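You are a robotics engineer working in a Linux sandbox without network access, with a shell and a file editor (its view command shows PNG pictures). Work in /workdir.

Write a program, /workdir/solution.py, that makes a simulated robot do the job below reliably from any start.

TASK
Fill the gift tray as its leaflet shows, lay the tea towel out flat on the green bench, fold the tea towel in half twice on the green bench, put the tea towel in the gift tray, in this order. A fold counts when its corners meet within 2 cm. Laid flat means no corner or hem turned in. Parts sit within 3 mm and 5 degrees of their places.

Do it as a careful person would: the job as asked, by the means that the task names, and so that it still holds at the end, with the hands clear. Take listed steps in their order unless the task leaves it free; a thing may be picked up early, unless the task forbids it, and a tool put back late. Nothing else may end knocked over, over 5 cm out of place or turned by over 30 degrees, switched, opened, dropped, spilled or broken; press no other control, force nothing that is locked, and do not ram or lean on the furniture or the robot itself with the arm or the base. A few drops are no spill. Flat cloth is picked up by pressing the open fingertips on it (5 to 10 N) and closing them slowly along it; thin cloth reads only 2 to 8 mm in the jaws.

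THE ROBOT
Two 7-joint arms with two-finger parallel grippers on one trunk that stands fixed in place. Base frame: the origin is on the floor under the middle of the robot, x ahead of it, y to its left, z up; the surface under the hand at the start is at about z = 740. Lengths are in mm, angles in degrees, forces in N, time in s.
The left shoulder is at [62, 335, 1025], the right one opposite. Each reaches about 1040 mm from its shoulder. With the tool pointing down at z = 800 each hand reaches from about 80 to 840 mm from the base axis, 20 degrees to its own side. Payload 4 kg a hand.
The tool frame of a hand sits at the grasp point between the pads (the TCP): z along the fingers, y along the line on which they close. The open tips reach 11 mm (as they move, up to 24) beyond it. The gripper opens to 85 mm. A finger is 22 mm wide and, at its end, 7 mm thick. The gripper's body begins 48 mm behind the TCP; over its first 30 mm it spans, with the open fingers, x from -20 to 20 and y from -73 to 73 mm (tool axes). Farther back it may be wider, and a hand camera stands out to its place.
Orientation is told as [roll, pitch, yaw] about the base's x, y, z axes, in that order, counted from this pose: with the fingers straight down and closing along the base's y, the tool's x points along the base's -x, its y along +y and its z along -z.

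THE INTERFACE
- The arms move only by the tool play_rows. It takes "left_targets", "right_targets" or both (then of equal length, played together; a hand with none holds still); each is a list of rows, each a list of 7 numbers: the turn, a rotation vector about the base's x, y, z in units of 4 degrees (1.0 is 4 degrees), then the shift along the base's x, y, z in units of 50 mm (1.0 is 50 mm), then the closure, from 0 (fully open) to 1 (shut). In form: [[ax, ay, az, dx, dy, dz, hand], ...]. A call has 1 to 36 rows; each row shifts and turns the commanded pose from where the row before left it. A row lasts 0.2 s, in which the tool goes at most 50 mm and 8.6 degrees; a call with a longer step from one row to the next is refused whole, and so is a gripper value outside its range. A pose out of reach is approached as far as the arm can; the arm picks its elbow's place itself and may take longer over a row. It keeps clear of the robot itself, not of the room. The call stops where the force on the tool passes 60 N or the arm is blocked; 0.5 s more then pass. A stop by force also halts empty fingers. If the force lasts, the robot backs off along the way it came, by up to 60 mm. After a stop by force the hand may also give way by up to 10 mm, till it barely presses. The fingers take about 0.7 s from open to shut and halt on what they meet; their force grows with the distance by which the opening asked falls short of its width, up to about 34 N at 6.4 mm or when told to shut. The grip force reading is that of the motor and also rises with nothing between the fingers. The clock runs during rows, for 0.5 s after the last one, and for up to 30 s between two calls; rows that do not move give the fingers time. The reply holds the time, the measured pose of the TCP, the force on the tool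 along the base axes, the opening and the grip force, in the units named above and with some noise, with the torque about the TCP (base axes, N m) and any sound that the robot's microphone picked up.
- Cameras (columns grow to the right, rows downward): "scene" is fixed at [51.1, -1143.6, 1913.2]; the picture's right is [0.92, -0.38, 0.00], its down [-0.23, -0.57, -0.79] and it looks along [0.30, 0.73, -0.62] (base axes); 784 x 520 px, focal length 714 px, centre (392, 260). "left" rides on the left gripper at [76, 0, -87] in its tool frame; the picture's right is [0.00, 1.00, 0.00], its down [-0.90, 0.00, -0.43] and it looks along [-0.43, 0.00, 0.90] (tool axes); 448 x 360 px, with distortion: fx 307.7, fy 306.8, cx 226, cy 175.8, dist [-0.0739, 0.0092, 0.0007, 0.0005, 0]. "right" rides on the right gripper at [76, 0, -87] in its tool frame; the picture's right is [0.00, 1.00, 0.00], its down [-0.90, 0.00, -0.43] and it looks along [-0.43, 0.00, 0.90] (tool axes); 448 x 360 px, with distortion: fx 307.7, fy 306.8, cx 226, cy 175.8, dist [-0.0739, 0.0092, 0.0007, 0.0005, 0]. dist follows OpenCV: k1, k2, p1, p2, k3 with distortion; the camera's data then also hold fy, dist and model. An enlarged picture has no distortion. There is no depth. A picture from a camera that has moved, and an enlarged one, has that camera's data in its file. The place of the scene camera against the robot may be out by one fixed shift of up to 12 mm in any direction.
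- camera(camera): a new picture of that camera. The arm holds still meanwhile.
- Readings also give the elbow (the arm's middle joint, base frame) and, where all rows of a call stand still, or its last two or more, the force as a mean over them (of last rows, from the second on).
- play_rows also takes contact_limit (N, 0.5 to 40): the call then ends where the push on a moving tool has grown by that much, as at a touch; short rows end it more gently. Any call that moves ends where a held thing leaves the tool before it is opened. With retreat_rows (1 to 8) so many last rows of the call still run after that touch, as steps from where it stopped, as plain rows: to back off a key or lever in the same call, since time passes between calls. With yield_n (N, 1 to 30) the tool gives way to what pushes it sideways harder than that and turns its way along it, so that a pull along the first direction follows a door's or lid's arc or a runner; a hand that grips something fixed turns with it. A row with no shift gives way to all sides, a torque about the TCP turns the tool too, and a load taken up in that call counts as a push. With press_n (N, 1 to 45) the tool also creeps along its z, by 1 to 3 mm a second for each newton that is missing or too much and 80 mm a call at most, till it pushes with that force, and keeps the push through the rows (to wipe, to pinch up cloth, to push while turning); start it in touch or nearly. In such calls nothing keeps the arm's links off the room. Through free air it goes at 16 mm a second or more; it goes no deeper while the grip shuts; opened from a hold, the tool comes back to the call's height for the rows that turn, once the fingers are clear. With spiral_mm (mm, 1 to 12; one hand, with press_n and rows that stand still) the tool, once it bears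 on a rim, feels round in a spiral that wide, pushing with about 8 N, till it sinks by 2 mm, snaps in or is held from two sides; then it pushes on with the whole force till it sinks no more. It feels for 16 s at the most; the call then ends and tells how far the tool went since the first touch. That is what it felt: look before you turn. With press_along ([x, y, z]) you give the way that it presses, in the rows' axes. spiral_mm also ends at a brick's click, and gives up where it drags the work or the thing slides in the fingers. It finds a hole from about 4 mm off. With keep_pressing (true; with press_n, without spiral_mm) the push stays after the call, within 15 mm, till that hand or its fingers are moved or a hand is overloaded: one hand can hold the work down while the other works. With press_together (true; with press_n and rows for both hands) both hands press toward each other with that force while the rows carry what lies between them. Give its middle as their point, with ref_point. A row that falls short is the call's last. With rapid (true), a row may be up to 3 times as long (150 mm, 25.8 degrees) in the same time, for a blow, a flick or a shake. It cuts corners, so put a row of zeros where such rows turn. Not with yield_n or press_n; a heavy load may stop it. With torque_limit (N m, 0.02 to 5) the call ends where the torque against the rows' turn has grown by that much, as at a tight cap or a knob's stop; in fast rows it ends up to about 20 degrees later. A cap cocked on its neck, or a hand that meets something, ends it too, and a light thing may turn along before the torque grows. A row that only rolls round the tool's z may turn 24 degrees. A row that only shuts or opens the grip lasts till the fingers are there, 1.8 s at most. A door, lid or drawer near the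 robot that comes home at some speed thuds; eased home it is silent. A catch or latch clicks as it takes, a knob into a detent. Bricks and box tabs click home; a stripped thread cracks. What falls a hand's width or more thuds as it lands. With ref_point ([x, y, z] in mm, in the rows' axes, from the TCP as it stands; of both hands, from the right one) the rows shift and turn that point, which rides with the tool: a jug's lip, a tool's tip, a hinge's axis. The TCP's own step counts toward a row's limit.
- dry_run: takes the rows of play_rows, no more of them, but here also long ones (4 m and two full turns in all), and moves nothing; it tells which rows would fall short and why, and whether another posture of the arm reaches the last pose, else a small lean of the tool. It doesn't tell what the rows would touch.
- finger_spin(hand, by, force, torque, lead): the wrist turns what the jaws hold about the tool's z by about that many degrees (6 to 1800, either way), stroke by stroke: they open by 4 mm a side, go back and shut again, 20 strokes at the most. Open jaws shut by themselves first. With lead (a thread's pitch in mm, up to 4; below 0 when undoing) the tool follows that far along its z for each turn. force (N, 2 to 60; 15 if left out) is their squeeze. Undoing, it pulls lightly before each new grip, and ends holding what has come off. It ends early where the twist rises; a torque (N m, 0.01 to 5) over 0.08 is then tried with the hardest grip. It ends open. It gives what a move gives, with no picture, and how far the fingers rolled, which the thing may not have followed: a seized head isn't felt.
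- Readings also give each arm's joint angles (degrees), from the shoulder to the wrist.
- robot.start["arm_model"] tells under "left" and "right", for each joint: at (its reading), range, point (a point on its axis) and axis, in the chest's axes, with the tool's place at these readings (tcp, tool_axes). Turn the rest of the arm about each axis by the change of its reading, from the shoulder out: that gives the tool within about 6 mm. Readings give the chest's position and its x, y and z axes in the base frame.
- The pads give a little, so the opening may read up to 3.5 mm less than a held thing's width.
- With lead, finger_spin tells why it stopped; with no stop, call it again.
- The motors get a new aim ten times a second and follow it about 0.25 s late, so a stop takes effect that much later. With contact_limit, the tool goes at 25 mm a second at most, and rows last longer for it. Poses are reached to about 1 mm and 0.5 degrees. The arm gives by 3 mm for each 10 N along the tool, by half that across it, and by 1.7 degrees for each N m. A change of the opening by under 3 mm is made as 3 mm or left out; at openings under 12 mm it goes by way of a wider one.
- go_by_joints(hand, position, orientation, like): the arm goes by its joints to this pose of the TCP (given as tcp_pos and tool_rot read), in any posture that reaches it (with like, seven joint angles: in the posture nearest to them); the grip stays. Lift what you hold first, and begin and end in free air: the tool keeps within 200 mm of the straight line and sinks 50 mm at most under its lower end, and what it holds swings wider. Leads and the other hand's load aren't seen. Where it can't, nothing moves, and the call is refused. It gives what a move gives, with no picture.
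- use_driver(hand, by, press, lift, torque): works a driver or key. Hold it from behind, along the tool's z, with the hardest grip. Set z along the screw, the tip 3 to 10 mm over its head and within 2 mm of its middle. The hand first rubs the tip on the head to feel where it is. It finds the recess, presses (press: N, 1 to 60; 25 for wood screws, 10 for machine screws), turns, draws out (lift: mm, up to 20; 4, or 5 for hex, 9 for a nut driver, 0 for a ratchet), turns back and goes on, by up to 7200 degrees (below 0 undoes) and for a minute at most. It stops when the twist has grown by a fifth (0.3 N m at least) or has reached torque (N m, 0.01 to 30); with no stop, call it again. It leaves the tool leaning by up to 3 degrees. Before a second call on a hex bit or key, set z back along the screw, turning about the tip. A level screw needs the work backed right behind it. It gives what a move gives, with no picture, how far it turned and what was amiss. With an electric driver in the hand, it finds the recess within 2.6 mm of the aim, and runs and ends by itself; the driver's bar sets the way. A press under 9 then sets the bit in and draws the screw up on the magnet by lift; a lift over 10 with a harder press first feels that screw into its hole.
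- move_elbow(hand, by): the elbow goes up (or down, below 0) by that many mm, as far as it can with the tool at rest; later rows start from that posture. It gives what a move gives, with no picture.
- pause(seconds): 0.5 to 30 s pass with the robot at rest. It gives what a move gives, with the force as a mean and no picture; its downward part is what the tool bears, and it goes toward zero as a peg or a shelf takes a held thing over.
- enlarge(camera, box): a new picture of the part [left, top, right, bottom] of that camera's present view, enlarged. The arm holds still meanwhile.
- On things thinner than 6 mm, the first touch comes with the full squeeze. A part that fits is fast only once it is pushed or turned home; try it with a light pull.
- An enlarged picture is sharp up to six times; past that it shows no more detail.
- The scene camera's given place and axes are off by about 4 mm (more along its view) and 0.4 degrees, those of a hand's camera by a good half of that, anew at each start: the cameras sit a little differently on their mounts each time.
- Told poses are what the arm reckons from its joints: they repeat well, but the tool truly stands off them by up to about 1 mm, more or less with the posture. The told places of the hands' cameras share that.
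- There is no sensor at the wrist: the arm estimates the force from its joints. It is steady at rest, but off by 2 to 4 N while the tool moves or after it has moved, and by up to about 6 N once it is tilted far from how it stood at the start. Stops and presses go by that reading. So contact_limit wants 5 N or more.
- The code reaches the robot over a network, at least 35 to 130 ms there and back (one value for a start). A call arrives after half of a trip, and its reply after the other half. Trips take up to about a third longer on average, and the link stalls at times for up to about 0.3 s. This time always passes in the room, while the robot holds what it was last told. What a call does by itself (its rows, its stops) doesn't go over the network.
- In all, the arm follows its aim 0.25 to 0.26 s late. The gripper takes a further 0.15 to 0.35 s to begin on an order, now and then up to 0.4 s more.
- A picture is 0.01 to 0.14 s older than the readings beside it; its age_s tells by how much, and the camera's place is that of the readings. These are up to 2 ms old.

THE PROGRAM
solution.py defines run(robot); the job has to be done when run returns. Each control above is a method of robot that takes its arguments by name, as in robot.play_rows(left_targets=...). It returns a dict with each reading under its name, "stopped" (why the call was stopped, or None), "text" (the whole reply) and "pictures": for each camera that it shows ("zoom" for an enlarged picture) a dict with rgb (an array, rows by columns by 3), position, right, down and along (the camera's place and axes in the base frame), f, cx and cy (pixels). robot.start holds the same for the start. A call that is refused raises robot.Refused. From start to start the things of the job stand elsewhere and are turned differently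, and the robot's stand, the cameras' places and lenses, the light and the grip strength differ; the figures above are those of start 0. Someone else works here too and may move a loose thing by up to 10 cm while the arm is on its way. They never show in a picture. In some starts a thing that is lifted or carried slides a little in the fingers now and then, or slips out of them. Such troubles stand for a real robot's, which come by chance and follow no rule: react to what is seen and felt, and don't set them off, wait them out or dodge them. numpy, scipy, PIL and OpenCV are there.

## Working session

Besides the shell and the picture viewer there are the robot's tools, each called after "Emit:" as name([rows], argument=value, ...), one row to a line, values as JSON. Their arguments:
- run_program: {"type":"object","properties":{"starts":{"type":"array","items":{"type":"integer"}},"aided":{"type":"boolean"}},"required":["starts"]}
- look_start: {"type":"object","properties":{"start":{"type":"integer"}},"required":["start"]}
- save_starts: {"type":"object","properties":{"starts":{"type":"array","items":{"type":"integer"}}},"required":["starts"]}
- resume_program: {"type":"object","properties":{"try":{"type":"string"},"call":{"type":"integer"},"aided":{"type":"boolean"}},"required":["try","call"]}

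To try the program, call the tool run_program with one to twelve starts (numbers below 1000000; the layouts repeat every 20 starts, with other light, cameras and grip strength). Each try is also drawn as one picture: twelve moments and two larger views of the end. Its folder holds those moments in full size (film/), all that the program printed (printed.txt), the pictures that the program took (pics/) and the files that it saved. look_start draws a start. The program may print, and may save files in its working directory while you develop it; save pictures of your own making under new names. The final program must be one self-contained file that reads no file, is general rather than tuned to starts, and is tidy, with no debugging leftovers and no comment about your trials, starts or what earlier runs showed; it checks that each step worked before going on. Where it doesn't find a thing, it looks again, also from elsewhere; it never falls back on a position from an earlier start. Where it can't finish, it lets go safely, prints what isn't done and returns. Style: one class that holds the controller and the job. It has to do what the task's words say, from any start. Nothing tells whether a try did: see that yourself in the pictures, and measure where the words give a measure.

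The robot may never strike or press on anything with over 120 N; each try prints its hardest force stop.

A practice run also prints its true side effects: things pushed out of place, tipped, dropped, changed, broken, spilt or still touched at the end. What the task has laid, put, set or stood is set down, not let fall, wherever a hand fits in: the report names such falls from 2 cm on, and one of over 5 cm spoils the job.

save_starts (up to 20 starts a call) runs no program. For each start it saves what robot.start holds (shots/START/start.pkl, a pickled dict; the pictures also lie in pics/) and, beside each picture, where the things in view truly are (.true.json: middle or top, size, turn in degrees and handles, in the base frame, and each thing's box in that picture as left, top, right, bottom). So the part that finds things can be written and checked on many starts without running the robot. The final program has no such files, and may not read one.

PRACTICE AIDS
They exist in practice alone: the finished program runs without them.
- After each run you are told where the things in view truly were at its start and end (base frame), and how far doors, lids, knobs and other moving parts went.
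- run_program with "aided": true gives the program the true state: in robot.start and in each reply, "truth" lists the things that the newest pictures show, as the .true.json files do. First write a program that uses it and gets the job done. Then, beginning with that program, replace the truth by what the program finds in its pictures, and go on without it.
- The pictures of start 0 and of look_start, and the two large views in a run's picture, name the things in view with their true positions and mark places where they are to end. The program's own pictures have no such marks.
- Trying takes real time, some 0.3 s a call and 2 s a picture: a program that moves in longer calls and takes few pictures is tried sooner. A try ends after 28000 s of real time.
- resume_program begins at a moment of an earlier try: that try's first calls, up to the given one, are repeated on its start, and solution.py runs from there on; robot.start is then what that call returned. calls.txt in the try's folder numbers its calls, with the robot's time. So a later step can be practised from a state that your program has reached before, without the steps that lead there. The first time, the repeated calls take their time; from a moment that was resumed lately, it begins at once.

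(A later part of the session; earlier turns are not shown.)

Emit:
run_program(starts=[1000,1001,1002,1003,1004,1005,1006,1007,1008,1009,1010,1011], aided=false)

```text
start 1000: the program ran to its end; ended at 1026 s after 581 calls; force stops 0; side effects: none; picture: runs/096_start1000/film.png
truly, at the start (base frame, mm): gift tray middle [436.0, 373.0, 755.0], turned -92.0 degrees; candle tin middle [603.0, 113.0, 761.0], turned -79.0 degrees; match jar middle [356.0, 89.0, 769.0], turned 130.0 degrees; beeswax votive middle [308.0, 178.0, 765.0], turned 158.0 degrees; tin lid middle [488.0, 142.0, 746.0], turned 108.0 degrees; jar cork middle [391.0, 176.0, 751.0], turned -174.0 degrees; tea towel middle [435.0, -54.0, 763.0], its own corners [[561.0, 17.0, 753.0], [537.0, -62.0, 741.0], [348.0, -102.0, 741.0], [433.0, 23.0, 751.0]], 20% lying open; green bench top [588.0, -194.0, 740.0], turned -90.0 degrees; gift tray top [437.0, 411.0, 744.0], turned -92.0 degrees; gift tray leaflet middle [773.0, 224.0, 873.0], turned -82.0 degrees
truly, at the end (base frame, mm): gift tray middle [436.0, 373.0, 755.0], turned -92.0 degrees; candle tin middle [514.0, 275.0, 769.0], turned -79.0 degrees; match jar middle [429.0, 278.0, 777.0], turned 122.0 degrees; beeswax votive middle [348.0, 280.0, 773.0], turned 158.0 degrees; tin lid middle [514.0, 275.0, 787.0], turned 108.0 degrees; jar cork middle [429.0, 278.0, 808.0], turned -174.0 degrees; tea towel middle [429.0, 405.0, 752.0], its own corners [[371.0, 507.0, 745.0], [317.0, 475.0, 745.0], [335.0, 487.0, 750.0], [347.0, 462.0, 757.0]], 25% lying open; green bench top [588.0, -194.0, 740.0], turned -90.0 degrees; gift tray top [437.0, 411.0, 744.0], turned -92.0 degrees; yellow t-shirt middle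 [472.0, -518.0, 775.0], its own corners (two of the hem, then the upper outer ends) [[392.0, -514.0, 743.0], [468.0, -496.0, 742.0], [490.0, -617.0, 741.0], [412.0, -446.0, 743.0]], the middle of its top edge [565.0, -571.0, 742.0], 17% lying open; folded yellow t-shirt middle [460.0, -785.0, 771.0], turned -89.0 degrees; folded yellow t-shirt middle [457.0, -782.0, 750.0], turned -91.0 degrees; gift tray leaflet middle [773.0, 224.0, 873.0], turned -82.0 degrees
trying again: the towel is not in the fingers
trying again: the towel is not in the fingers
all done

start 1001: the program ran to its end; ended at 652 s after 406 calls; force stops 0; side effects: none; picture: runs/096_start1001/film.png
truly, at the start (base frame, mm): gift tray middle [509.0, 356.0, 755.0], turned 93.0 degrees; candle tin middle [545.0, 151.0, 761.0], turned -72.0 degrees; match jar middle [358.0, 141.0, 769.0], turned 81.0 degrees; beeswax votive middle [314.0, 205.0, 765.0], turned 47.0 degrees; tin lid middle [436.0, 141.0, 746.0], turned 93.0 degrees; jar cork middle [321.0, 311.0, 751.0], turned -13.0 degrees; tea towel middle [457.0, -82.0, 760.0], its own corners [[534.0, 54.0, 754.0], [547.0, -41.0, 741.0], [427.0, -246.0, 743.0], [496.0, -16.0, 783.0]], 25% lying open; green bench top [638.0, -194.0, 740.0], turned -90.0 degrees; gift tray top [512.0, 318.0, 744.0], turned 93.0 degrees; gift tray leaflet middle [785.0, 253.0, 873.0], turned -91.0 degrees
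truly, at the end (base frame, mm): gift tray middle [510.0, 357.0, 755.0], turned 93.0 degrees; candle tin middle [424.0, 448.0, 769.0], turned -71.0 degrees; match jar middle [509.0, 453.0, 777.0], turned 81.0 degrees; beeswax votive middle [589.0, 458.0, 773.0], turned 46.0 degrees; tin lid middle [424.0, 448.0, 787.0], turned 133.0 degrees; jar cork middle [509.0, 453.0, 808.0], turned 8.0 degrees; tea towel middle [495.0, 312.0, 750.0], its own corners [[378.0, 366.0, 745.0], [403.0, 385.0, 752.0], [404.0, 405.0, 745.0], [397.0, 369.0, 751.0]], 26% lying open; green bench top [638.0, -194.0, 740.0], turned -90.0 degrees; gift tray top [512.0, 319.0, 744.0], turned 93.0 degrees; gift tray leaflet middle [785.0, 253.0, 873.0], turned -91.0 degrees; yellow t-shirt middle [522.0, -519.0, 775.0], its own corners (two of the hem, then the upper outer ends) [[442.0, -514.0, 743.0], [518.0, -496.0, 742.0], [540.0, -617.0, 741.0], [462.0, -446.0, 743.0]], the middle of its top edge [615.0, -571.0, 742.0], 17% lying open; folded yellow t-shirt middle [510.0, -785.0, 771.0], turned -89.0 degrees; folded yellow t-shirt middle [507.0, -782.0, 750.0], turned -91.0 degrees
all done

start 1002: the program ran to its end; ended at 603 s after 387 calls; force stops 0; side effects: none; picture: runs/096_start1002/film.png
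truly, at the start (base frame, mm): gift tray middle [418.0, 330.0, 755.0], turned -91.0 degrees; candle tin middle [558.0, -13.0, 761.0], turned -100.0 degrees; match jar middle [445.0, 133.0, 769.0], turned -34.0 degrees; beeswax votive middle [265.0, 122.0, 765.0], turned 132.0 degrees; tin lid middle [430.0, 39.0, 746.0], turned -7.0 degrees; jar cork middle [348.0, 101.0, 751.0], turned -144.0 degrees; tea towel middle [378.0, -157.0, 763.0], its own corners [[499.0, -80.0, 760.0], [477.0, -181.0, 741.0], [275.0, -191.0, 741.0], [400.0, -77.0, 741.0]], 22% lying open; green bench top [538.0, -244.0, 740.0], turned -90.0 degrees; gift tray top [419.0, 368.0, 744.0], turned -91.0 degrees; gift tray leaflet middle [732.0, 211.0, 873.0], turned -90.0 degrees
truly, at the end (base frame, mm): gift tray middle [417.0, 331.0, 755.0], turned -91.0 degrees; candle tin middle [497.0, 234.0, 769.0], turned -100.0 degrees; match jar middle [412.0, 235.0, 777.0], turned -34.0 degrees; beeswax votive middle [331.0, 238.0, 773.0], turned 133.0 degrees; tin lid middle [497.0, 234.0, 787.0], turned -7.0 degrees; jar cork middle [412.0, 235.0, 808.0], turned -144.0 degrees; tea towel middle [399.0, 355.0, 751.0], its own corners [[298.0, 436.0, 751.0], [315.0, 438.0, 757.0], [318.0, 446.0, 754.0], [322.0, 443.0, 750.0]], 26% lying open; green bench top [538.0, -244.0, 740.0], turned -90.0 degrees; gift tray top [418.0, 369.0, 744.0], turned -91.0 degrees; yellow t-shirt middle [422.0, -568.0, 775.0], its own corners (two of the hem, then the upper outer ends) [[342.0, -564.0, 743.0], [418.0, -546.0, 742.0], [440.0, -667.0, 741.0], [362.0, -496.0, 743.0]], the middle of its top edge [515.0, -621.0, 742.0], 17% lying open; gift tray leaflet middle [732.0, 211.0, 873.0], turned -90.0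 degrees; folded yellow t-shirt middle [410.0, -835.0, 771.0], turned -89.0 degrees; folded yellow t-shirt middle [407.0, -832.0, 750.0], turned -91.0 degrees
all done

start 1003: the program ran to its end; ended at 1124 s after 639 calls; force stops 0; side effects: none; picture: runs/096_start1003/film.png
truly, at the start (base frame, mm): gift tray middle [486.0, 416.0, 755.0], turned -84.0 degrees; candle tin middle [650.0, 171.0, 761.0], turned -101.0 degrees; match jar middle [466.0, 186.0, 769.0], turned 72.0 degrees; beeswax votive middle [402.0, 202.0, 765.0], turned -80.0 degrees; tin lid middle [570.0, 169.0, 746.0], turned -107.0 degrees; jar cork middle [333.0, 101.0, 751.0], turned -178.0 degrees; tea towel middle [436.0, -28.0, 757.0], its own corners [[546.0, 92.0, 755.0], [538.0, 6.0, 751.0], [345.0, -95.0, 741.0], [296.0, 12.0, 741.0]], 29% lying open; green bench top [638.0, -144.0, 740.0], turned -90.0 degrees; gift tray top [483.0, 454.0, 744.0], turned -84.0 degrees; gift tray leaflet middle [804.0, 318.0, 873.0], turned -93.0 degrees
truly, at the end (base frame, mm): gift tray middle [486.0, 417.0, 755.0], turned -84.0 degrees; candle tin middle [576.0, 331.0, 769.0], turned -151.0 degrees; match jar middle [492.0, 322.0, 777.0], turned 42.0 degrees; beeswax votive middle [411.0, 314.0, 773.0], turned -81.0 degrees; tin lid middle [577.0, 331.0, 788.0], turned -106.0 degrees; jar cork middle [492.0, 322.0, 808.0], turned -177.0 degrees; tea towel middle [532.0, -100.0, 742.0], its own corners [[710.0, -295.0, 742.0], [428.0, -315.0, 754.0], [361.0, 93.0, 741.0], [645.0, 131.0, 753.0]], 99% lying open; green bench top [638.0, -144.0, 740.0], turned -90.0 degrees; gift tray top [482.0, 455.0, 744.0], turned -84.0 degrees; yellow t-shirt middle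 [522.0, -468.0, 775.0], its own corners (two of the hem, then the upper outer ends) [[442.0, -464.0, 743.0], [518.0, -446.0, 742.0], [540.0, -567.0, 741.0], [462.0, -396.0, 742.0]], the middle of its top edge [615.0, -521.0, 742.0], 17% lying open; gift tray leaflet middle [804.0, 318.0, 873.0], turned -93.0 degrees
trying again: the towel is not in the fingers
trying again: the towel is not in the fingers
trying again: the towel is not in the fingers
trying again: the towel is not in the fingers
trying again: the towel is not in the fingers
trying again: the towel is not in the fingers
trying again: the towel is not in the fingers
stopped: the towel could not be managed
not done: lay the tea towel out flat; fold the tea towel twice; put the tea towel in the tray

start 1004: the program ran to its end; ended at 422 s after 341 calls; force stops 0; side effects: none; picture: runs/096_start1004/film.png
truly, at the start (base frame, mm): gift tray middle [456.0, 333.0, 755.0], turned -87.0 degrees; candle tin middle [567.0, 114.0, 761.0], turned -103.0 degrees; match jar middle [483.0, 37.0, 769.0], turned -36.0 degrees; beeswax votive middle [295.0, 69.0, 765.0], turned -123.0 degrees; tin lid middle [628.0, 12.0, 746.0], turned -86.0 degrees; jar cork middle [282.0, -17.0, 751.0], turned -81.0 degrees; tea towel middle [407.0, -127.0, 763.0], its own corners [[506.0, -30.0, 757.0], [509.0, -123.0, 741.0], [307.0, -185.0, 741.0], [397.0, -77.0, 764.0]], 20% lying open; green bench top [588.0, -244.0, 740.0], turned -90.0 degrees; gift tray top [454.0, 371.0, 744.0], turned -87.0 degrees; gift tray leaflet middle [821.0, 108.0, 873.0], turned -91.0 degrees; yellow t-shirt middle [472.0, -568.0, 775.0], its own corners (two of the hem, then the upper outer ends) [[392.0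, -564.0, 743.0], [468.0, -546.0, 742.0], [491.0, -667.0, 741.0], [413.0, -496.0, 743.0]], the middle of its top edge [566.0, -621.0, 742.0], 17% lying open
truly, at the end (base frame, mm): 
stopped: the cork is not in its place
not done: fill the gift tray; lay the tea towel out flat; fold the tea towel twice; put the tea towel in the tray

start 1005: the program ran to its end; ended at 615 s after 390 calls; force stops 0; side effects: none; picture: runs/096_start1005/film.png
truly, at the start (base frame, mm): gift tray middle [494.0, 339.0, 755.0], turned -90.0 degrees; candle tin middle [576.0, 91.0, 761.0], turned -126.0 degrees; match jar middle [413.0, 147.0, 769.0], turned -83.0 degrees; beeswax votive middle [321.0, 19.0, 765.0], turned 176.0 degrees; tin lid middle [437.0, 70.0, 746.0], turned 3.0 degrees; jar cork middle [612.0, 3.0, 751.0], turned -109.0 degrees; tea towel middle [428.0, -132.0, 760.0], its own corners [[508.0, 2.0, 750.0], [534.0, -90.0, 741.0], [348.0, -255.0, 741.0], [469.0, -86.0, 783.0]], 26% lying open; green bench top [588.0, -244.0, 740.0], turned -90.0 degrees; gift tray top [494.0, 377.0, 744.0], turned -90.0 degrees; gift tray leaflet middle [778.0, 116.0, 873.0], turned -89.0 degrees; yellow t-shirt middle [472.0, -568.0, 775.0], its own corners (two of the hem, then the upper outer ends) [[392.0, -564.0, 743.0], [468.0, -546.0, 742.0], [491.0, -667.0, 741.0], [413.0, -496.0, 743.0]], the middle of its top edge [566.0, -621.0, 742.0], 17% lying open
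truly, at the end (base frame, mm): gift tray middle [494.0, 340.0, 755.0], turned -90.0 degrees; candle tin middle [576.0, 246.0, 769.0], turned -122.0 degrees; match jar middle [491.0, 244.0, 777.0], turned -83.0 degrees; beeswax votive middle [410.0, 244.0, 773.0], turned 176.0 degrees; tin lid middle [576.0, 246.0, 787.0], turned 2.0 degrees; jar cork middle [491.0, 244.0, 808.0], turned -109.0 degrees; tea towel middle [476.0, 369.0, 750.0], its own corners [[365.0, 439.0, 745.0], [388.0, 435.0, 761.0], [385.0, 450.0, 751.0], [386.0, 451.0, 745.0]], 26% lying open; green bench top [588.0, -244.0, 740.0], turned -90.0 degrees; gift tray top [493.0, 378.0, 744.0], turned -90.0 degrees; yellow t-shirt middle [472.0, -568.0, 775.0], its own corners (two of the hem, then the upper outer ends) [[392.0, -564.0, 743.0], [468.0, -546.0, 742.0], [491.0, -667.0, 741.0], [413.0, -496.0, 743.0]], the middle of its top edge [566.0, -621.0, 742.0], 17% lying open; folded yellow t-shirt middle [461.0, -835.0, 771.0], turned -89.0 degrees; gift tray leaflet middle [778.0, 116.0, 873.0], turned -89.0 degrees; folded yellow t-shirt middle [458.0, -831.0, 750.0], turned -91.0 degrees
trying again: the towel is not in the fingers
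all done

start 1006: the program ran to its end; ended at 828 s after 453 calls; force stops 0; side effects: none; picture: runs/096_start1006/film.png
truly, at the start (base frame, mm): gift tray middle [483.0, 320.0, 755.0], turned -85.0 degrees; candle tin middle [591.0, 49.0, 761.0], turned -110.0 degrees; match jar middle [376.0, 60.0, 769.0], turned 0.0 degrees; beeswax votive middle [265.0, 100.0, 765.0], turned 170.0 degrees; tin lid middle [439.0, 62.0, 746.0], turned 94.0 degrees; jar cork middle [290.0, 9.0, 751.0], turned -112.0 degrees; tea towel middle [414.0, -135.0, 766.0], its own corners [[496.0, -41.0, 750.0], [515.0, -110.0, 741.0], [384.0, -215.0, 842.0], [444.0, -44.0, 763.0]], 18% lying open; green bench top [588.0, -244.0, 740.0], turned -90.0 degrees; gift tray top [480.0, 358.0, 744.0], turned -85.0 degrees; gift tray leaflet middle [791.0, 151.0, 873.0], turned -101.0 degrees
truly, at the end (base frame, mm): gift tray middle [481.0, 321.0, 755.0], turned -86.0 degrees; candle tin middle [570.0, 232.0, 769.0], turned -110.0 degrees; match jar middle [485.0, 225.0, 777.0], turned -1.0 degrees; beeswax votive middle [404.0, 219.0, 773.0], turned 163.0 degrees; tin lid middle [570.0, 232.0, 788.0], turned 144.0 degrees; jar cork middle [485.0, 225.0, 808.0], turned -112.0 degrees; tea towel middle [470.0, 352.0, 750.0], its own corners [[349.0, 402.0, 747.0], [391.0, 414.0, 762.0], [367.0, 424.0, 754.0], [366.0, 419.0, 751.0]], 26% lying open; green bench top [588.0, -244.0, 740.0], turned -90.0 degrees; gift tray top [478.0, 359.0, 744.0], turned -86.0 degrees; yellow t-shirt middle [473.0, -568.0, 774.0], its own corners (two of the hem, then the upper outer ends) [[392.0, -564.0, 743.0], [468.0, -546.0, 742.0], [490.0, -667.0, 741.0], [412.0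, -496.0, 743.0]], the middle of its top edge [565.0, -621.0, 742.0], 17% lying open; gift tray leaflet middle [791.0, 151.0, 873.0], turned -101.0 degrees; folded yellow t-shirt middle [460.0, -835.0, 771.0], turned -89.0 degrees; folded yellow t-shirt middle [457.0, -832.0, 750.0], turned -91.0 degrees
trying again: no two opposite corners were found
all done

start 1007: the program ran to its end; ended at 791 s after 467 calls; force stops 0; side effects: none; picture: runs/096_start1007/film.png
truly, at the start (base frame, mm): gift tray middle [419.0, 304.0, 755.0], turned -96.0 degrees; candle tin middle [538.0, 96.0, 761.0], turned -69.0 degrees; match jar middle [608.0, 135.0, 769.0], turned -74.0 degrees; beeswax votive middle [452.0, 69.0, 765.0], turned 117.0 degrees; tin lid middle [286.0, 15.0, 746.0], turned -87.0 degrees; jar cork middle [370.0, 39.0, 751.0], turned 32.0 degrees; tea towel middle [380.0, -123.0, 761.0], its own corners [[476.0, -21.0, 751.0], [485.0, -76.0, 746.0], [312.0, -248.0, 741.0], [407.0, -42.0, 762.0]], 21% lying open; green bench top [588.0, -244.0, 740.0], turned -90.0 degrees; gift tray top [422.0, 342.0, 744.0], turned -96.0 degrees; gift tray leaflet middle [761.0, 136.0, 873.0], turned -94.0 degrees
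truly, at the end (base frame, mm): gift tray middle [419.0, 305.0, 755.0], turned -96.0 degrees; candle tin middle [492.0, 201.0, 769.0], turned -69.0 degrees; match jar middle [406.0, 209.0, 777.0], turned -74.0 degrees; beeswax votive middle [325.0, 218.0, 773.0], turned 117.0 degrees; tin lid middle [492.0, 201.0, 787.0], turned -86.0 degrees; jar cork middle [406.0, 209.0, 808.0], turned 32.0 degrees; tea towel middle [421.0, 341.0, 750.0], its own corners [[350.0, 429.0, 757.0], [317.0, 417.0, 745.0], [332.0, 428.0, 746.0], [337.0, 420.0, 761.0]], 25% lying open; green bench top [588.0, -244.0, 740.0], turned -90.0 degrees; gift tray top [422.0, 343.0, 744.0], turned -96.0 degrees; yellow t-shirt middle [472.0, -568.0, 775.0], its own corners (two of the hem, then the upper outer ends) [[392.0, -564.0, 743.0], [468.0, -546.0, 742.0], [490.0, -667.0, 741.0], [412.0, -496.0, 743.0]], the middle of its top edge [565.0, -621.0, 742.0], 17% lying open; folded yellow t-shirt middle [460.0, -835.0, 771.0], turned -89.0 degrees; folded yellow t-shirt middle [457.0, -832.0, 750.0], turned -91.0 degrees; gift tray leaflet middle [761.0, 136.0, 873.0], turned -94.0 degrees
all done

start 1008: the program ran to its end; ended at 1116 s after 630 calls; force stops 0; side effects: none; picture: runs/096_start1008/film.png
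truly, at the start (base frame, mm): gift tray middle [436.0, 319.0, 755.0], turned -93.0 degrees; candle tin middle [612.0, 30.0, 761.0], turned -88.0 degrees; match jar middle [582.0, 121.0, 769.0], turned -2.0 degrees; beeswax votive middle [309.0, 121.0, 765.0], turned 165.0 degrees; tin lid middle [456.0, 44.0, 746.0], turned 126.0 degrees; jar cork middle [359.0, 38.0, 751.0], turned -76.0 degrees; tea towel middle [415.0, -133.0, 770.0], its own corners [[549.0, -85.0, 764.0], [508.0, -151.0, 746.0], [321.0, -150.0, 741.0], [475.0, -87.0, 780.0]], 17% lying open; green bench top [588.0, -244.0, 740.0], turned -90.0 degrees; gift tray top [438.0, 357.0, 744.0], turned -93.0 degrees; yellow t-shirt middle [472.0, -568.0, 775.0], its own corners (two of the hem, then the upper outer ends) [[392.0, -564.0, 743.0], [468.0, -546.0, 742.0], [491.0, -667.0, 741.0], [413.0, -496.0, 743.0]], the middle of its top edge [566.0, -621.0, 742.0], 17% lying open; gift tray leaflet middle [805.0, 118.0, 873.0], turned -82.0 degrees
truly, at the end (base frame, mm): gift tray middle [436.0, 319.0, 755.0], turned -93.0 degrees; candle tin middle [512.0, 220.0, 769.0], turned -89.0 degrees; match jar middle [427.0, 224.0, 777.0], turned -6.0 degrees; beeswax votive middle [346.0, 228.0, 773.0], turned 165.0 degrees; tin lid middle [512.0, 220.0, 788.0], turned 126.0 degrees; jar cork middle [427.0, 224.0, 808.0], turned -76.0 degrees; tea towel middle [471.0, -63.0, 742.0], its own corners [[380.0, -215.0, 757.0], [364.0, 73.0, 753.0], [353.0, 79.0, 741.0], [376.0, -213.0, 742.0]], 51% lying open; green bench top [588.0, -244.0, 740.0], turned -90.0 degrees
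trying again: the towel is not in the fingers
trying again: a layer of the towel stayed behind
stopped: the towel could not be managed
not done: fold the tea towel twice; put the tea towel in the tray

start 1009: the program ran to its end; ended at 1107 s after 579 calls; force stops 1, the hardest at 60 N; side effects: none; picture: runs/096_start1009/film.png
truly, at the start (base frame, mm): gift tray middle [412.0, 346.0, 755.0], turned -94.0 degrees; candle tin middle [548.0, 129.0, 761.0], turned -102.0 degrees; match jar middle [315.0, 144.0, 769.0], turned 77.0 degrees; beeswax votive middle [243.0, 84.0, 765.0], turned 124.0 degrees; tin lid middle [444.0, 99.0, 746.0], turned -137.0 degrees; jar cork middle [224.0, 189.0, 751.0], turned -23.0 degrees; tea towel middle [335.0, -98.0, 759.0], its own corners [[468.0, -8.0, 750.0], [442.0, -95.0, 741.0], [256.0, -148.0, 741.0], [293.0, -19.0, 762.0]], 25% lying open; green bench top [538.0, -194.0, 740.0], turned -90.0 degrees; gift tray top [414.0, 384.0, 744.0], turned -94.0 degrees; gift tray leaflet middle [701.0, 295.0, 873.0], turned -91.0 degrees
truly, at the end (base frame, mm): gift tray middle [411.0, 347.0, 755.0], turned -94.0 degrees; candle tin middle [487.0, 246.0, 769.0], turned -143.0 degrees; match jar middle [402.0, 251.0, 777.0], turned 77.0 degrees; beeswax votive middle [322.0, 257.0, 773.0], turned 124.0 degrees; tin lid middle [487.0, 246.0, 787.0], turned -137.0 degrees; jar cork middle [402.0, 251.0, 808.0], turned -93.0 degrees; tea towel middle [428.0, -33.0, 743.0], its own corners [[320.0, 107.0, 741.0], [334.0, -185.0, 747.0], [349.0, -177.0, 743.0], [329.0, 99.0, 758.0]], 51% lying open; green bench top [538.0, -194.0, 740.0], turned -90.0 degrees; gift tray top [414.0, 385.0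, 744.0], turned -94.0 degrees; yellow t-shirt middle [422.0, -518.0, 775.0], its own corners (two of the hem, then the upper outer ends) [[342.0, -514.0, 743.0], [418.0, -496.0, 742.0], [440.0, -617.0, 741.0], [362.0, -446.0, 743.0]], the middle of its top edge [515.0, -571.0, 742.0], 17% lying open
trying again: no two opposite corners were found
trying again: the towel was moved
stopped: the towel could not be managed
not done: fold the tea towel twice; put the tea towel in the tray

start 1010: the program ran to its end; ended at 608 s after 373 calls; force stops 0; side effects: none; picture: runs/096_start1010/film.png
truly, at the start (base frame, mm): gift tray middle [440.0, 377.0, 755.0], turned -84.0 degrees; candle tin middle [565.0, 161.0, 761.0], turned -110.0 degrees; match jar middle [378.0, 136.0, 769.0], turned -160.0 degrees; beeswax votive middle [278.0, 87.0, 765.0], turned -14.0 degrees; tin lid middle [458.0, 104.0, 746.0], turned 39.0 degrees; jar cork middle [653.0, -22.0, 751.0], turned 147.0 degrees; tea towel middle [394.0, -97.0, 761.0], its own corners [[474.0, 30.0, 754.0], [484.0, -66.0, 748.0], [305.0, -224.0, 741.0], [430.0, -50.0, 785.0]], 23% lying open; green bench top [588.0, -194.0, 740.0], turned -90.0 degrees; gift tray top [436.0, 415.0, 744.0], turned -84.0 degrees; gift tray leaflet middle [777.0, 240.0, 873.0], turned -86.0 degrees; yellow t-shirt middle [472.0, -518.0, 775.0], its own corners (two of the hem, then the upper outer ends) [[392.0, -514.0, 743.0], [468.0, -496.0, 742.0], [490.0, -617.0, 741.0], [412.0, -446.0, 743.0]], the middle of its top edge [565.0, -571.0, 742.0], 17% lying open
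truly, at the end (base frame, mm): gift tray middle [439.0, 379.0, 755.0], turned -84.0 degrees; candle tin middle [530.0, 291.0, 769.0], turned -110.0 degrees; match jar middle [445.0, 283.0, 777.0], turned -160.0 degrees; beeswax votive middle [365.0, 276.0, 773.0], turned -13.0 degrees; tin lid middle [530.0, 291.0, 787.0], turned 19.0 degrees; jar cork middle [445.0, 283.0, 808.0], turned 146.0 degrees; tea towel middle [423.0, 411.0, 750.0], its own corners [[343.0, 493.0, 753.0], [304.0, 457.0, 745.0], [326.0, 486.0, 750.0], [333.0, 480.0, 762.0]], 26% lying open; green bench top [588.0, -194.0, 740.0], turned -90.0 degrees; gift tray top [435.0, 416.0, 744.0], turned -84.0 degrees; yellow t-shirt middle [472.0, -518.0, 775.0], its own corners (two of the hem, then the upper outer ends) [[392.0, -514.0, 743.0], [468.0, -496.0, 742.0], [490.0, -617.0, 741.0], [412.0, -446.0, 743.0]], the middle of its top edge [565.0, -571.0, 742.0], 17% lying open; folded yellow t-shirt middle [460.0, -785.0, 771.0], turned -89.0 degrees; folded yellow t-shirt middle [457.0, -782.0, 750.0], turned -91.0 degrees; gift tray leaflet middle [777.0, 240.0, 873.0], turned -86.0 degrees
all done

start 1011: the program ran to its end; ended at 1109 s after 496 calls; force stops 0; side effects: none; picture: runs/096_start1011/film.png
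truly, at the start (base frame, mm): gift tray middle [525.0, 311.0, 755.0], turned -92.0 degrees; candle tin middle [618.0, 101.0, 761.0], turned -92.0 degrees; match jar middle [351.0, 0.0, 769.0], turned -92.0 degrees; beeswax votive middle [481.0, 90.0, 765.0], turned 87.0 degrees; tin lid middle [635.0, -7.0, 746.0], turned -68.0 degrees; jar cork middle [399.0, 68.0, 751.0], turned 107.0 degrees; tea towel middle [440.0, -150.0, 761.0], its own corners [[587.0, -128.0, 752.0], [541.0, -194.0, 741.0], [309.0, -210.0, 741.0], [497.0, -128.0, 785.0]], 23% lying open; green bench top [638.0, -244.0, 740.0], turned -90.0 degrees; gift tray top [527.0, 349.0, 744.0], turned -92.0 degrees; gift tray leaflet middle [823.0, 140.0, 873.0], turned -85.0 degrees
truly, at the end (base frame, mm): gift tray middle [547.0, 144.0, 755.0], turned 180.0 degrees; candle tin middle [466.0, -81.0, 767.0], turned 130.0 degrees; match jar middle [451.0, 148.0, 777.0], turned -179.0 degrees; beeswax votive middle [452.0, 229.0, 773.0], turned 4.0 degrees; tin lid middle [466.0, -80.0, 747.0], turned 114.0 degrees; jar cork middle [451.0, 148.0, 808.0], turned 20.0 degrees; tea towel middle [456.0, 8.0, 767.0], its own corners [[562.0, 87.0, 745.0], [354.0, 10.0, 751.0], [530.0, -85.0, 741.0], [394.0, -35.0, 763.0]], 19% lying open; green bench top [638.0, -244.0, 740.0], turned -90.0 degrees; gift tray top [585.0, 144.0, 744.0], turned 180.0 degrees; yellow t-shirt middle [522.0, -568.0, 775.0], its own corners (two of the hem, then the upper outer ends) [[442.0, -564.0, 743.0], [518.0, -546.0, 742.0], [541.0, -667.0, 741.0], [463.0, -496.0, 743.0]], the middle of its top edge [616.0, -621.0, 742.0], 17% lying open; folded yellow t-shirt middle [511.0, -835.0, 771.0], turned -89.0 degrees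; folded yellow t-shirt middle [508.0, -831.0, 750.0], turned -91.0 degrees
trying again: the towel's end does not lie on the bench
trying again: the towel is not in the fingers
trying again: the towel is not in the fingers
trying again: the towel is not in the fingers
trying again: the towel was moved
trying again: the towel was moved
trying again: the towel is not in the fingers
trying again: the towel was moved
trying again: the towel is not in the fingers
trying again: no two opposite corners were found
stopped: the towel could not be managed
not done: lay the tea towel out flat; fold the tea towel twice; put the tea towel in the tray
```

```bash
cd /workdir && cp solution.py old/solution_b096.py && ls runs/096_start1011/film | head -20 | tr '\n' ' '; python3 - <<'E'
import glob,cv2,numpy as np
t=[]
for s in (1000,1001,1002,1005,1006,1007,1010,1004):
    fs=sorted(glob.glob(f'runs/096_start{s}/pics/*left*.png')+glob.glob(f'runs/096_start{s}/pics/*left*.jpg'))
    im=cv2.resize(cv2.imread(fs[-1]),(448,360)); cv2.putText(im,str(s),(3,16),0,0.6,(0,255,255),2); t.append(im)
cv2.imwrite('/tmp/m.jpg',np.vstack([np.hstack(t[:4]),np.hstack(t[4:])]))
E
```

```text
00_0s.png 01_45s.png 02_78s.png 03_125s.png 04_177s.png 05_252s.png 06_358s.png 07_501s.png 08_657s.png 09_810s.png 10_971s.png 11_1109s.png 
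```

View /tmp/m.jpg

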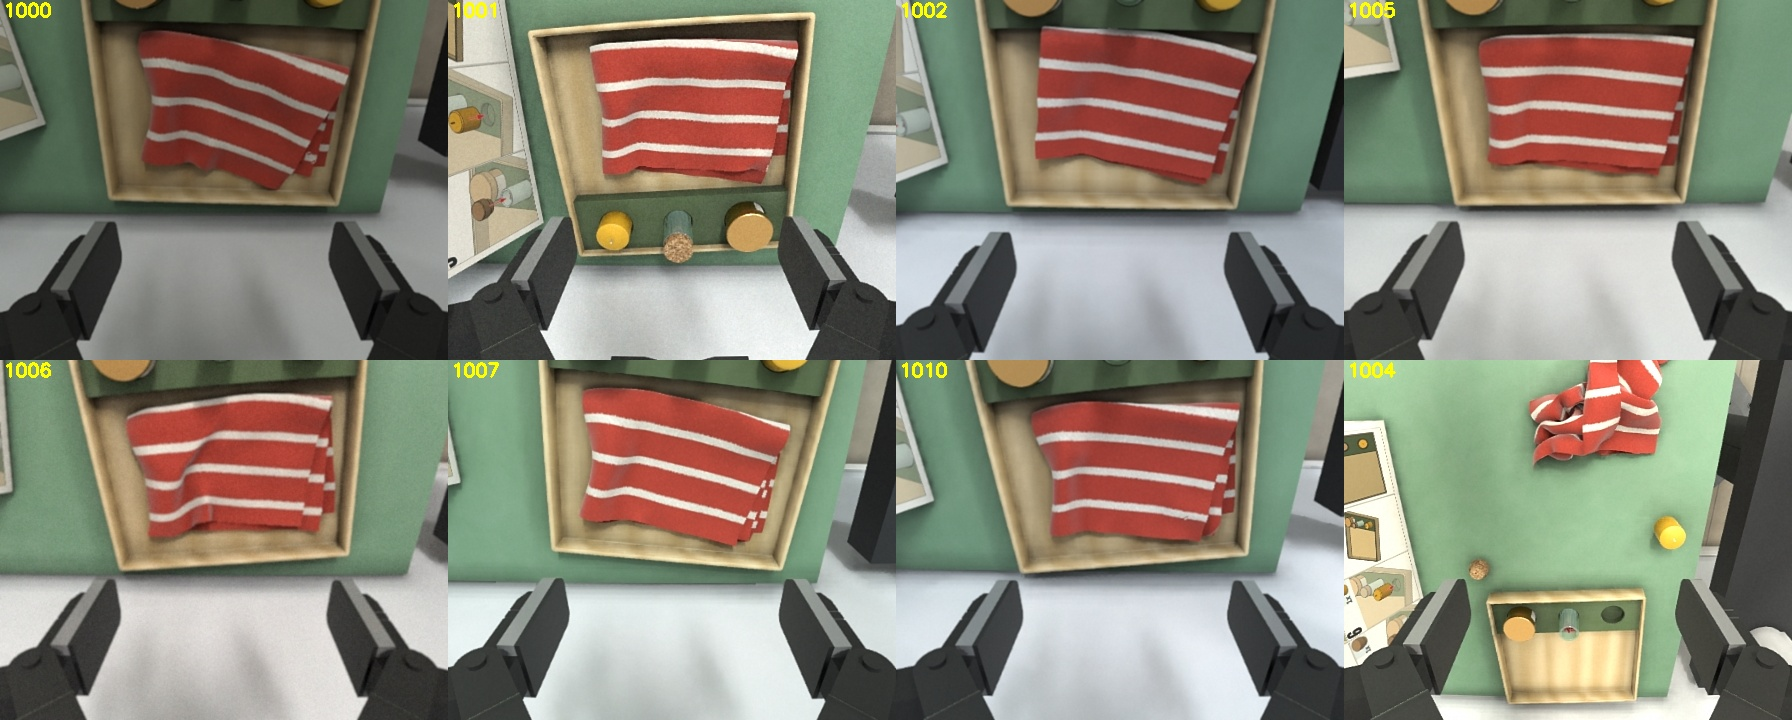

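View /workdir/runs/096_start1011/film.png

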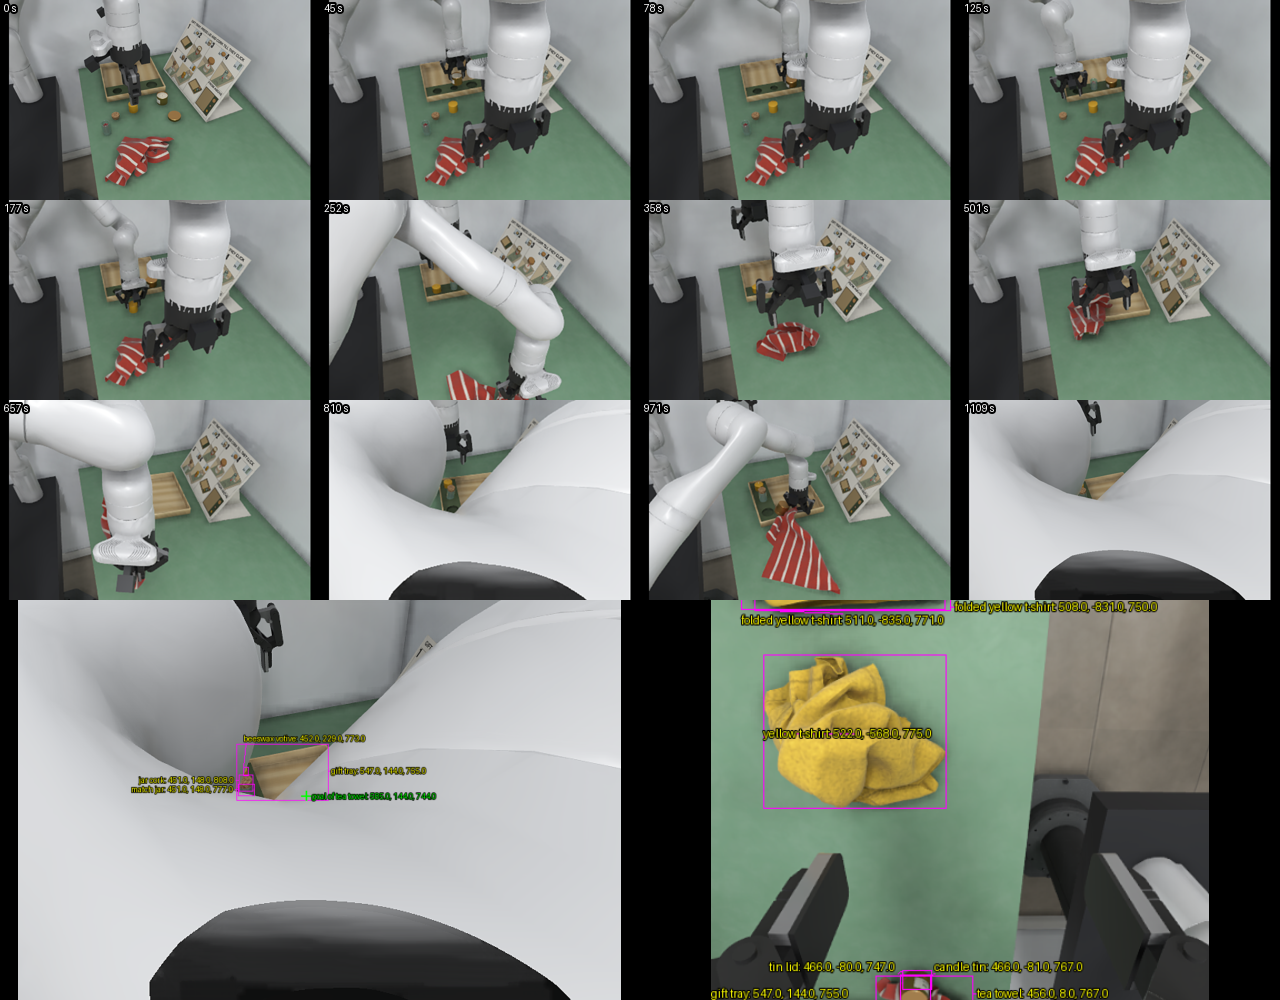

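View /workdir/runs/096_start1004/film.png

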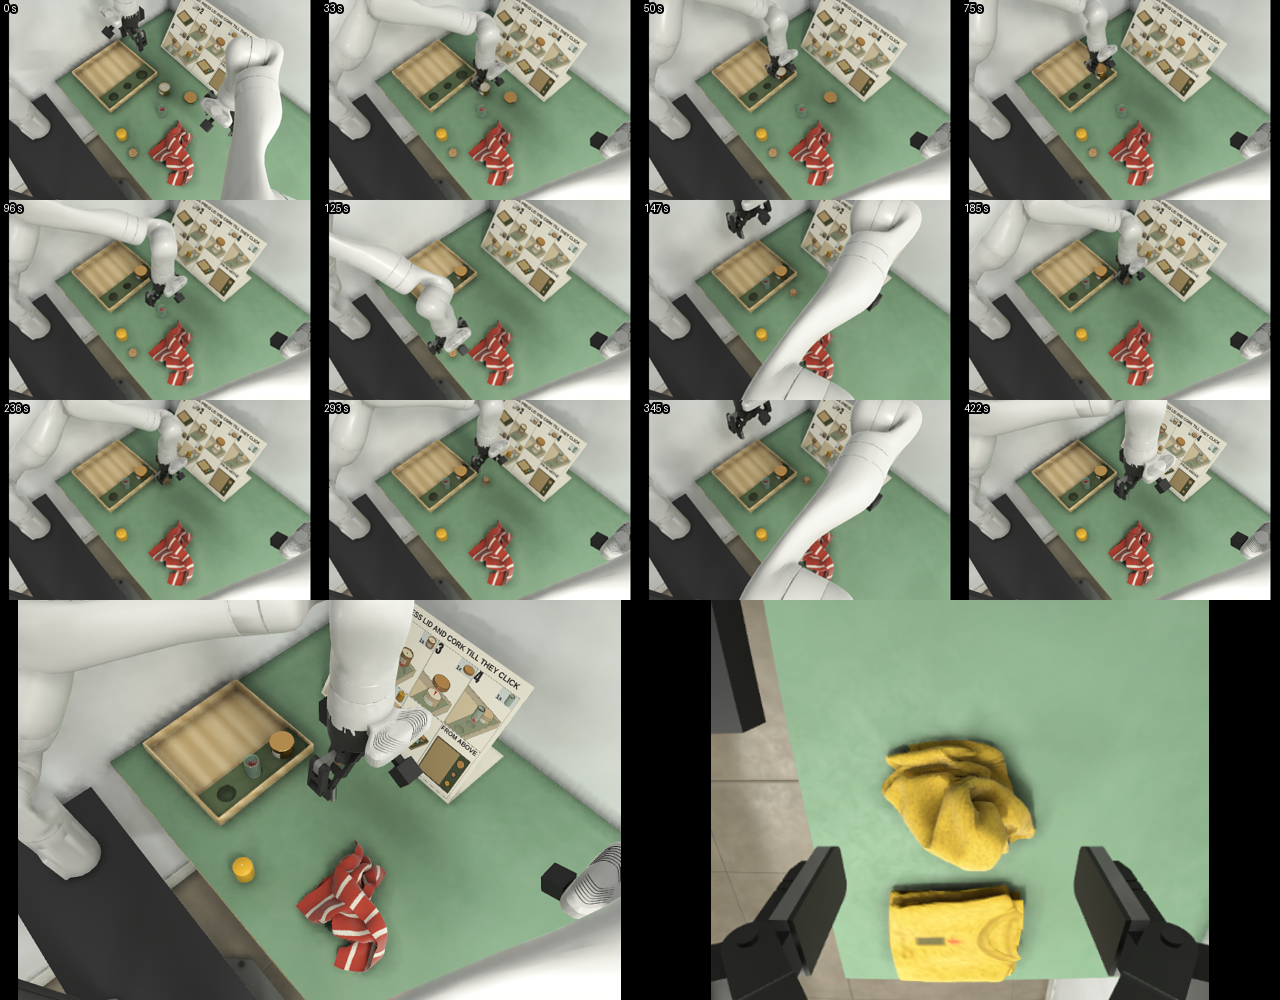

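```bash
cd /workdir && python3 - <<'E'
import glob,cv2,numpy as np
rows=[[],[]]
for s in (1000,1001,1002,1005,1006,1007,1010):
    fs=sorted(glob.glob(f'runs/096_start{s}/pics/*left*.png')+glob.glob(f'runs/096_start{s}/pics/*left*.jpg'))
    for r,k in zip(rows,(-3,-2)):
        im=np.ascontiguousarray(cv2.resize(cv2.imread(fs[k]),(448,360))[:,188:]); cv2.putText(im,f'{s} {k}',(3,16),0,0.6,(0,255,255),2); r.append(im)
cv2.imwrite('/tmp/m.jpg',np.vstack([np.hstack(r) for r in rows]))
E
```

```text
(no output)
```

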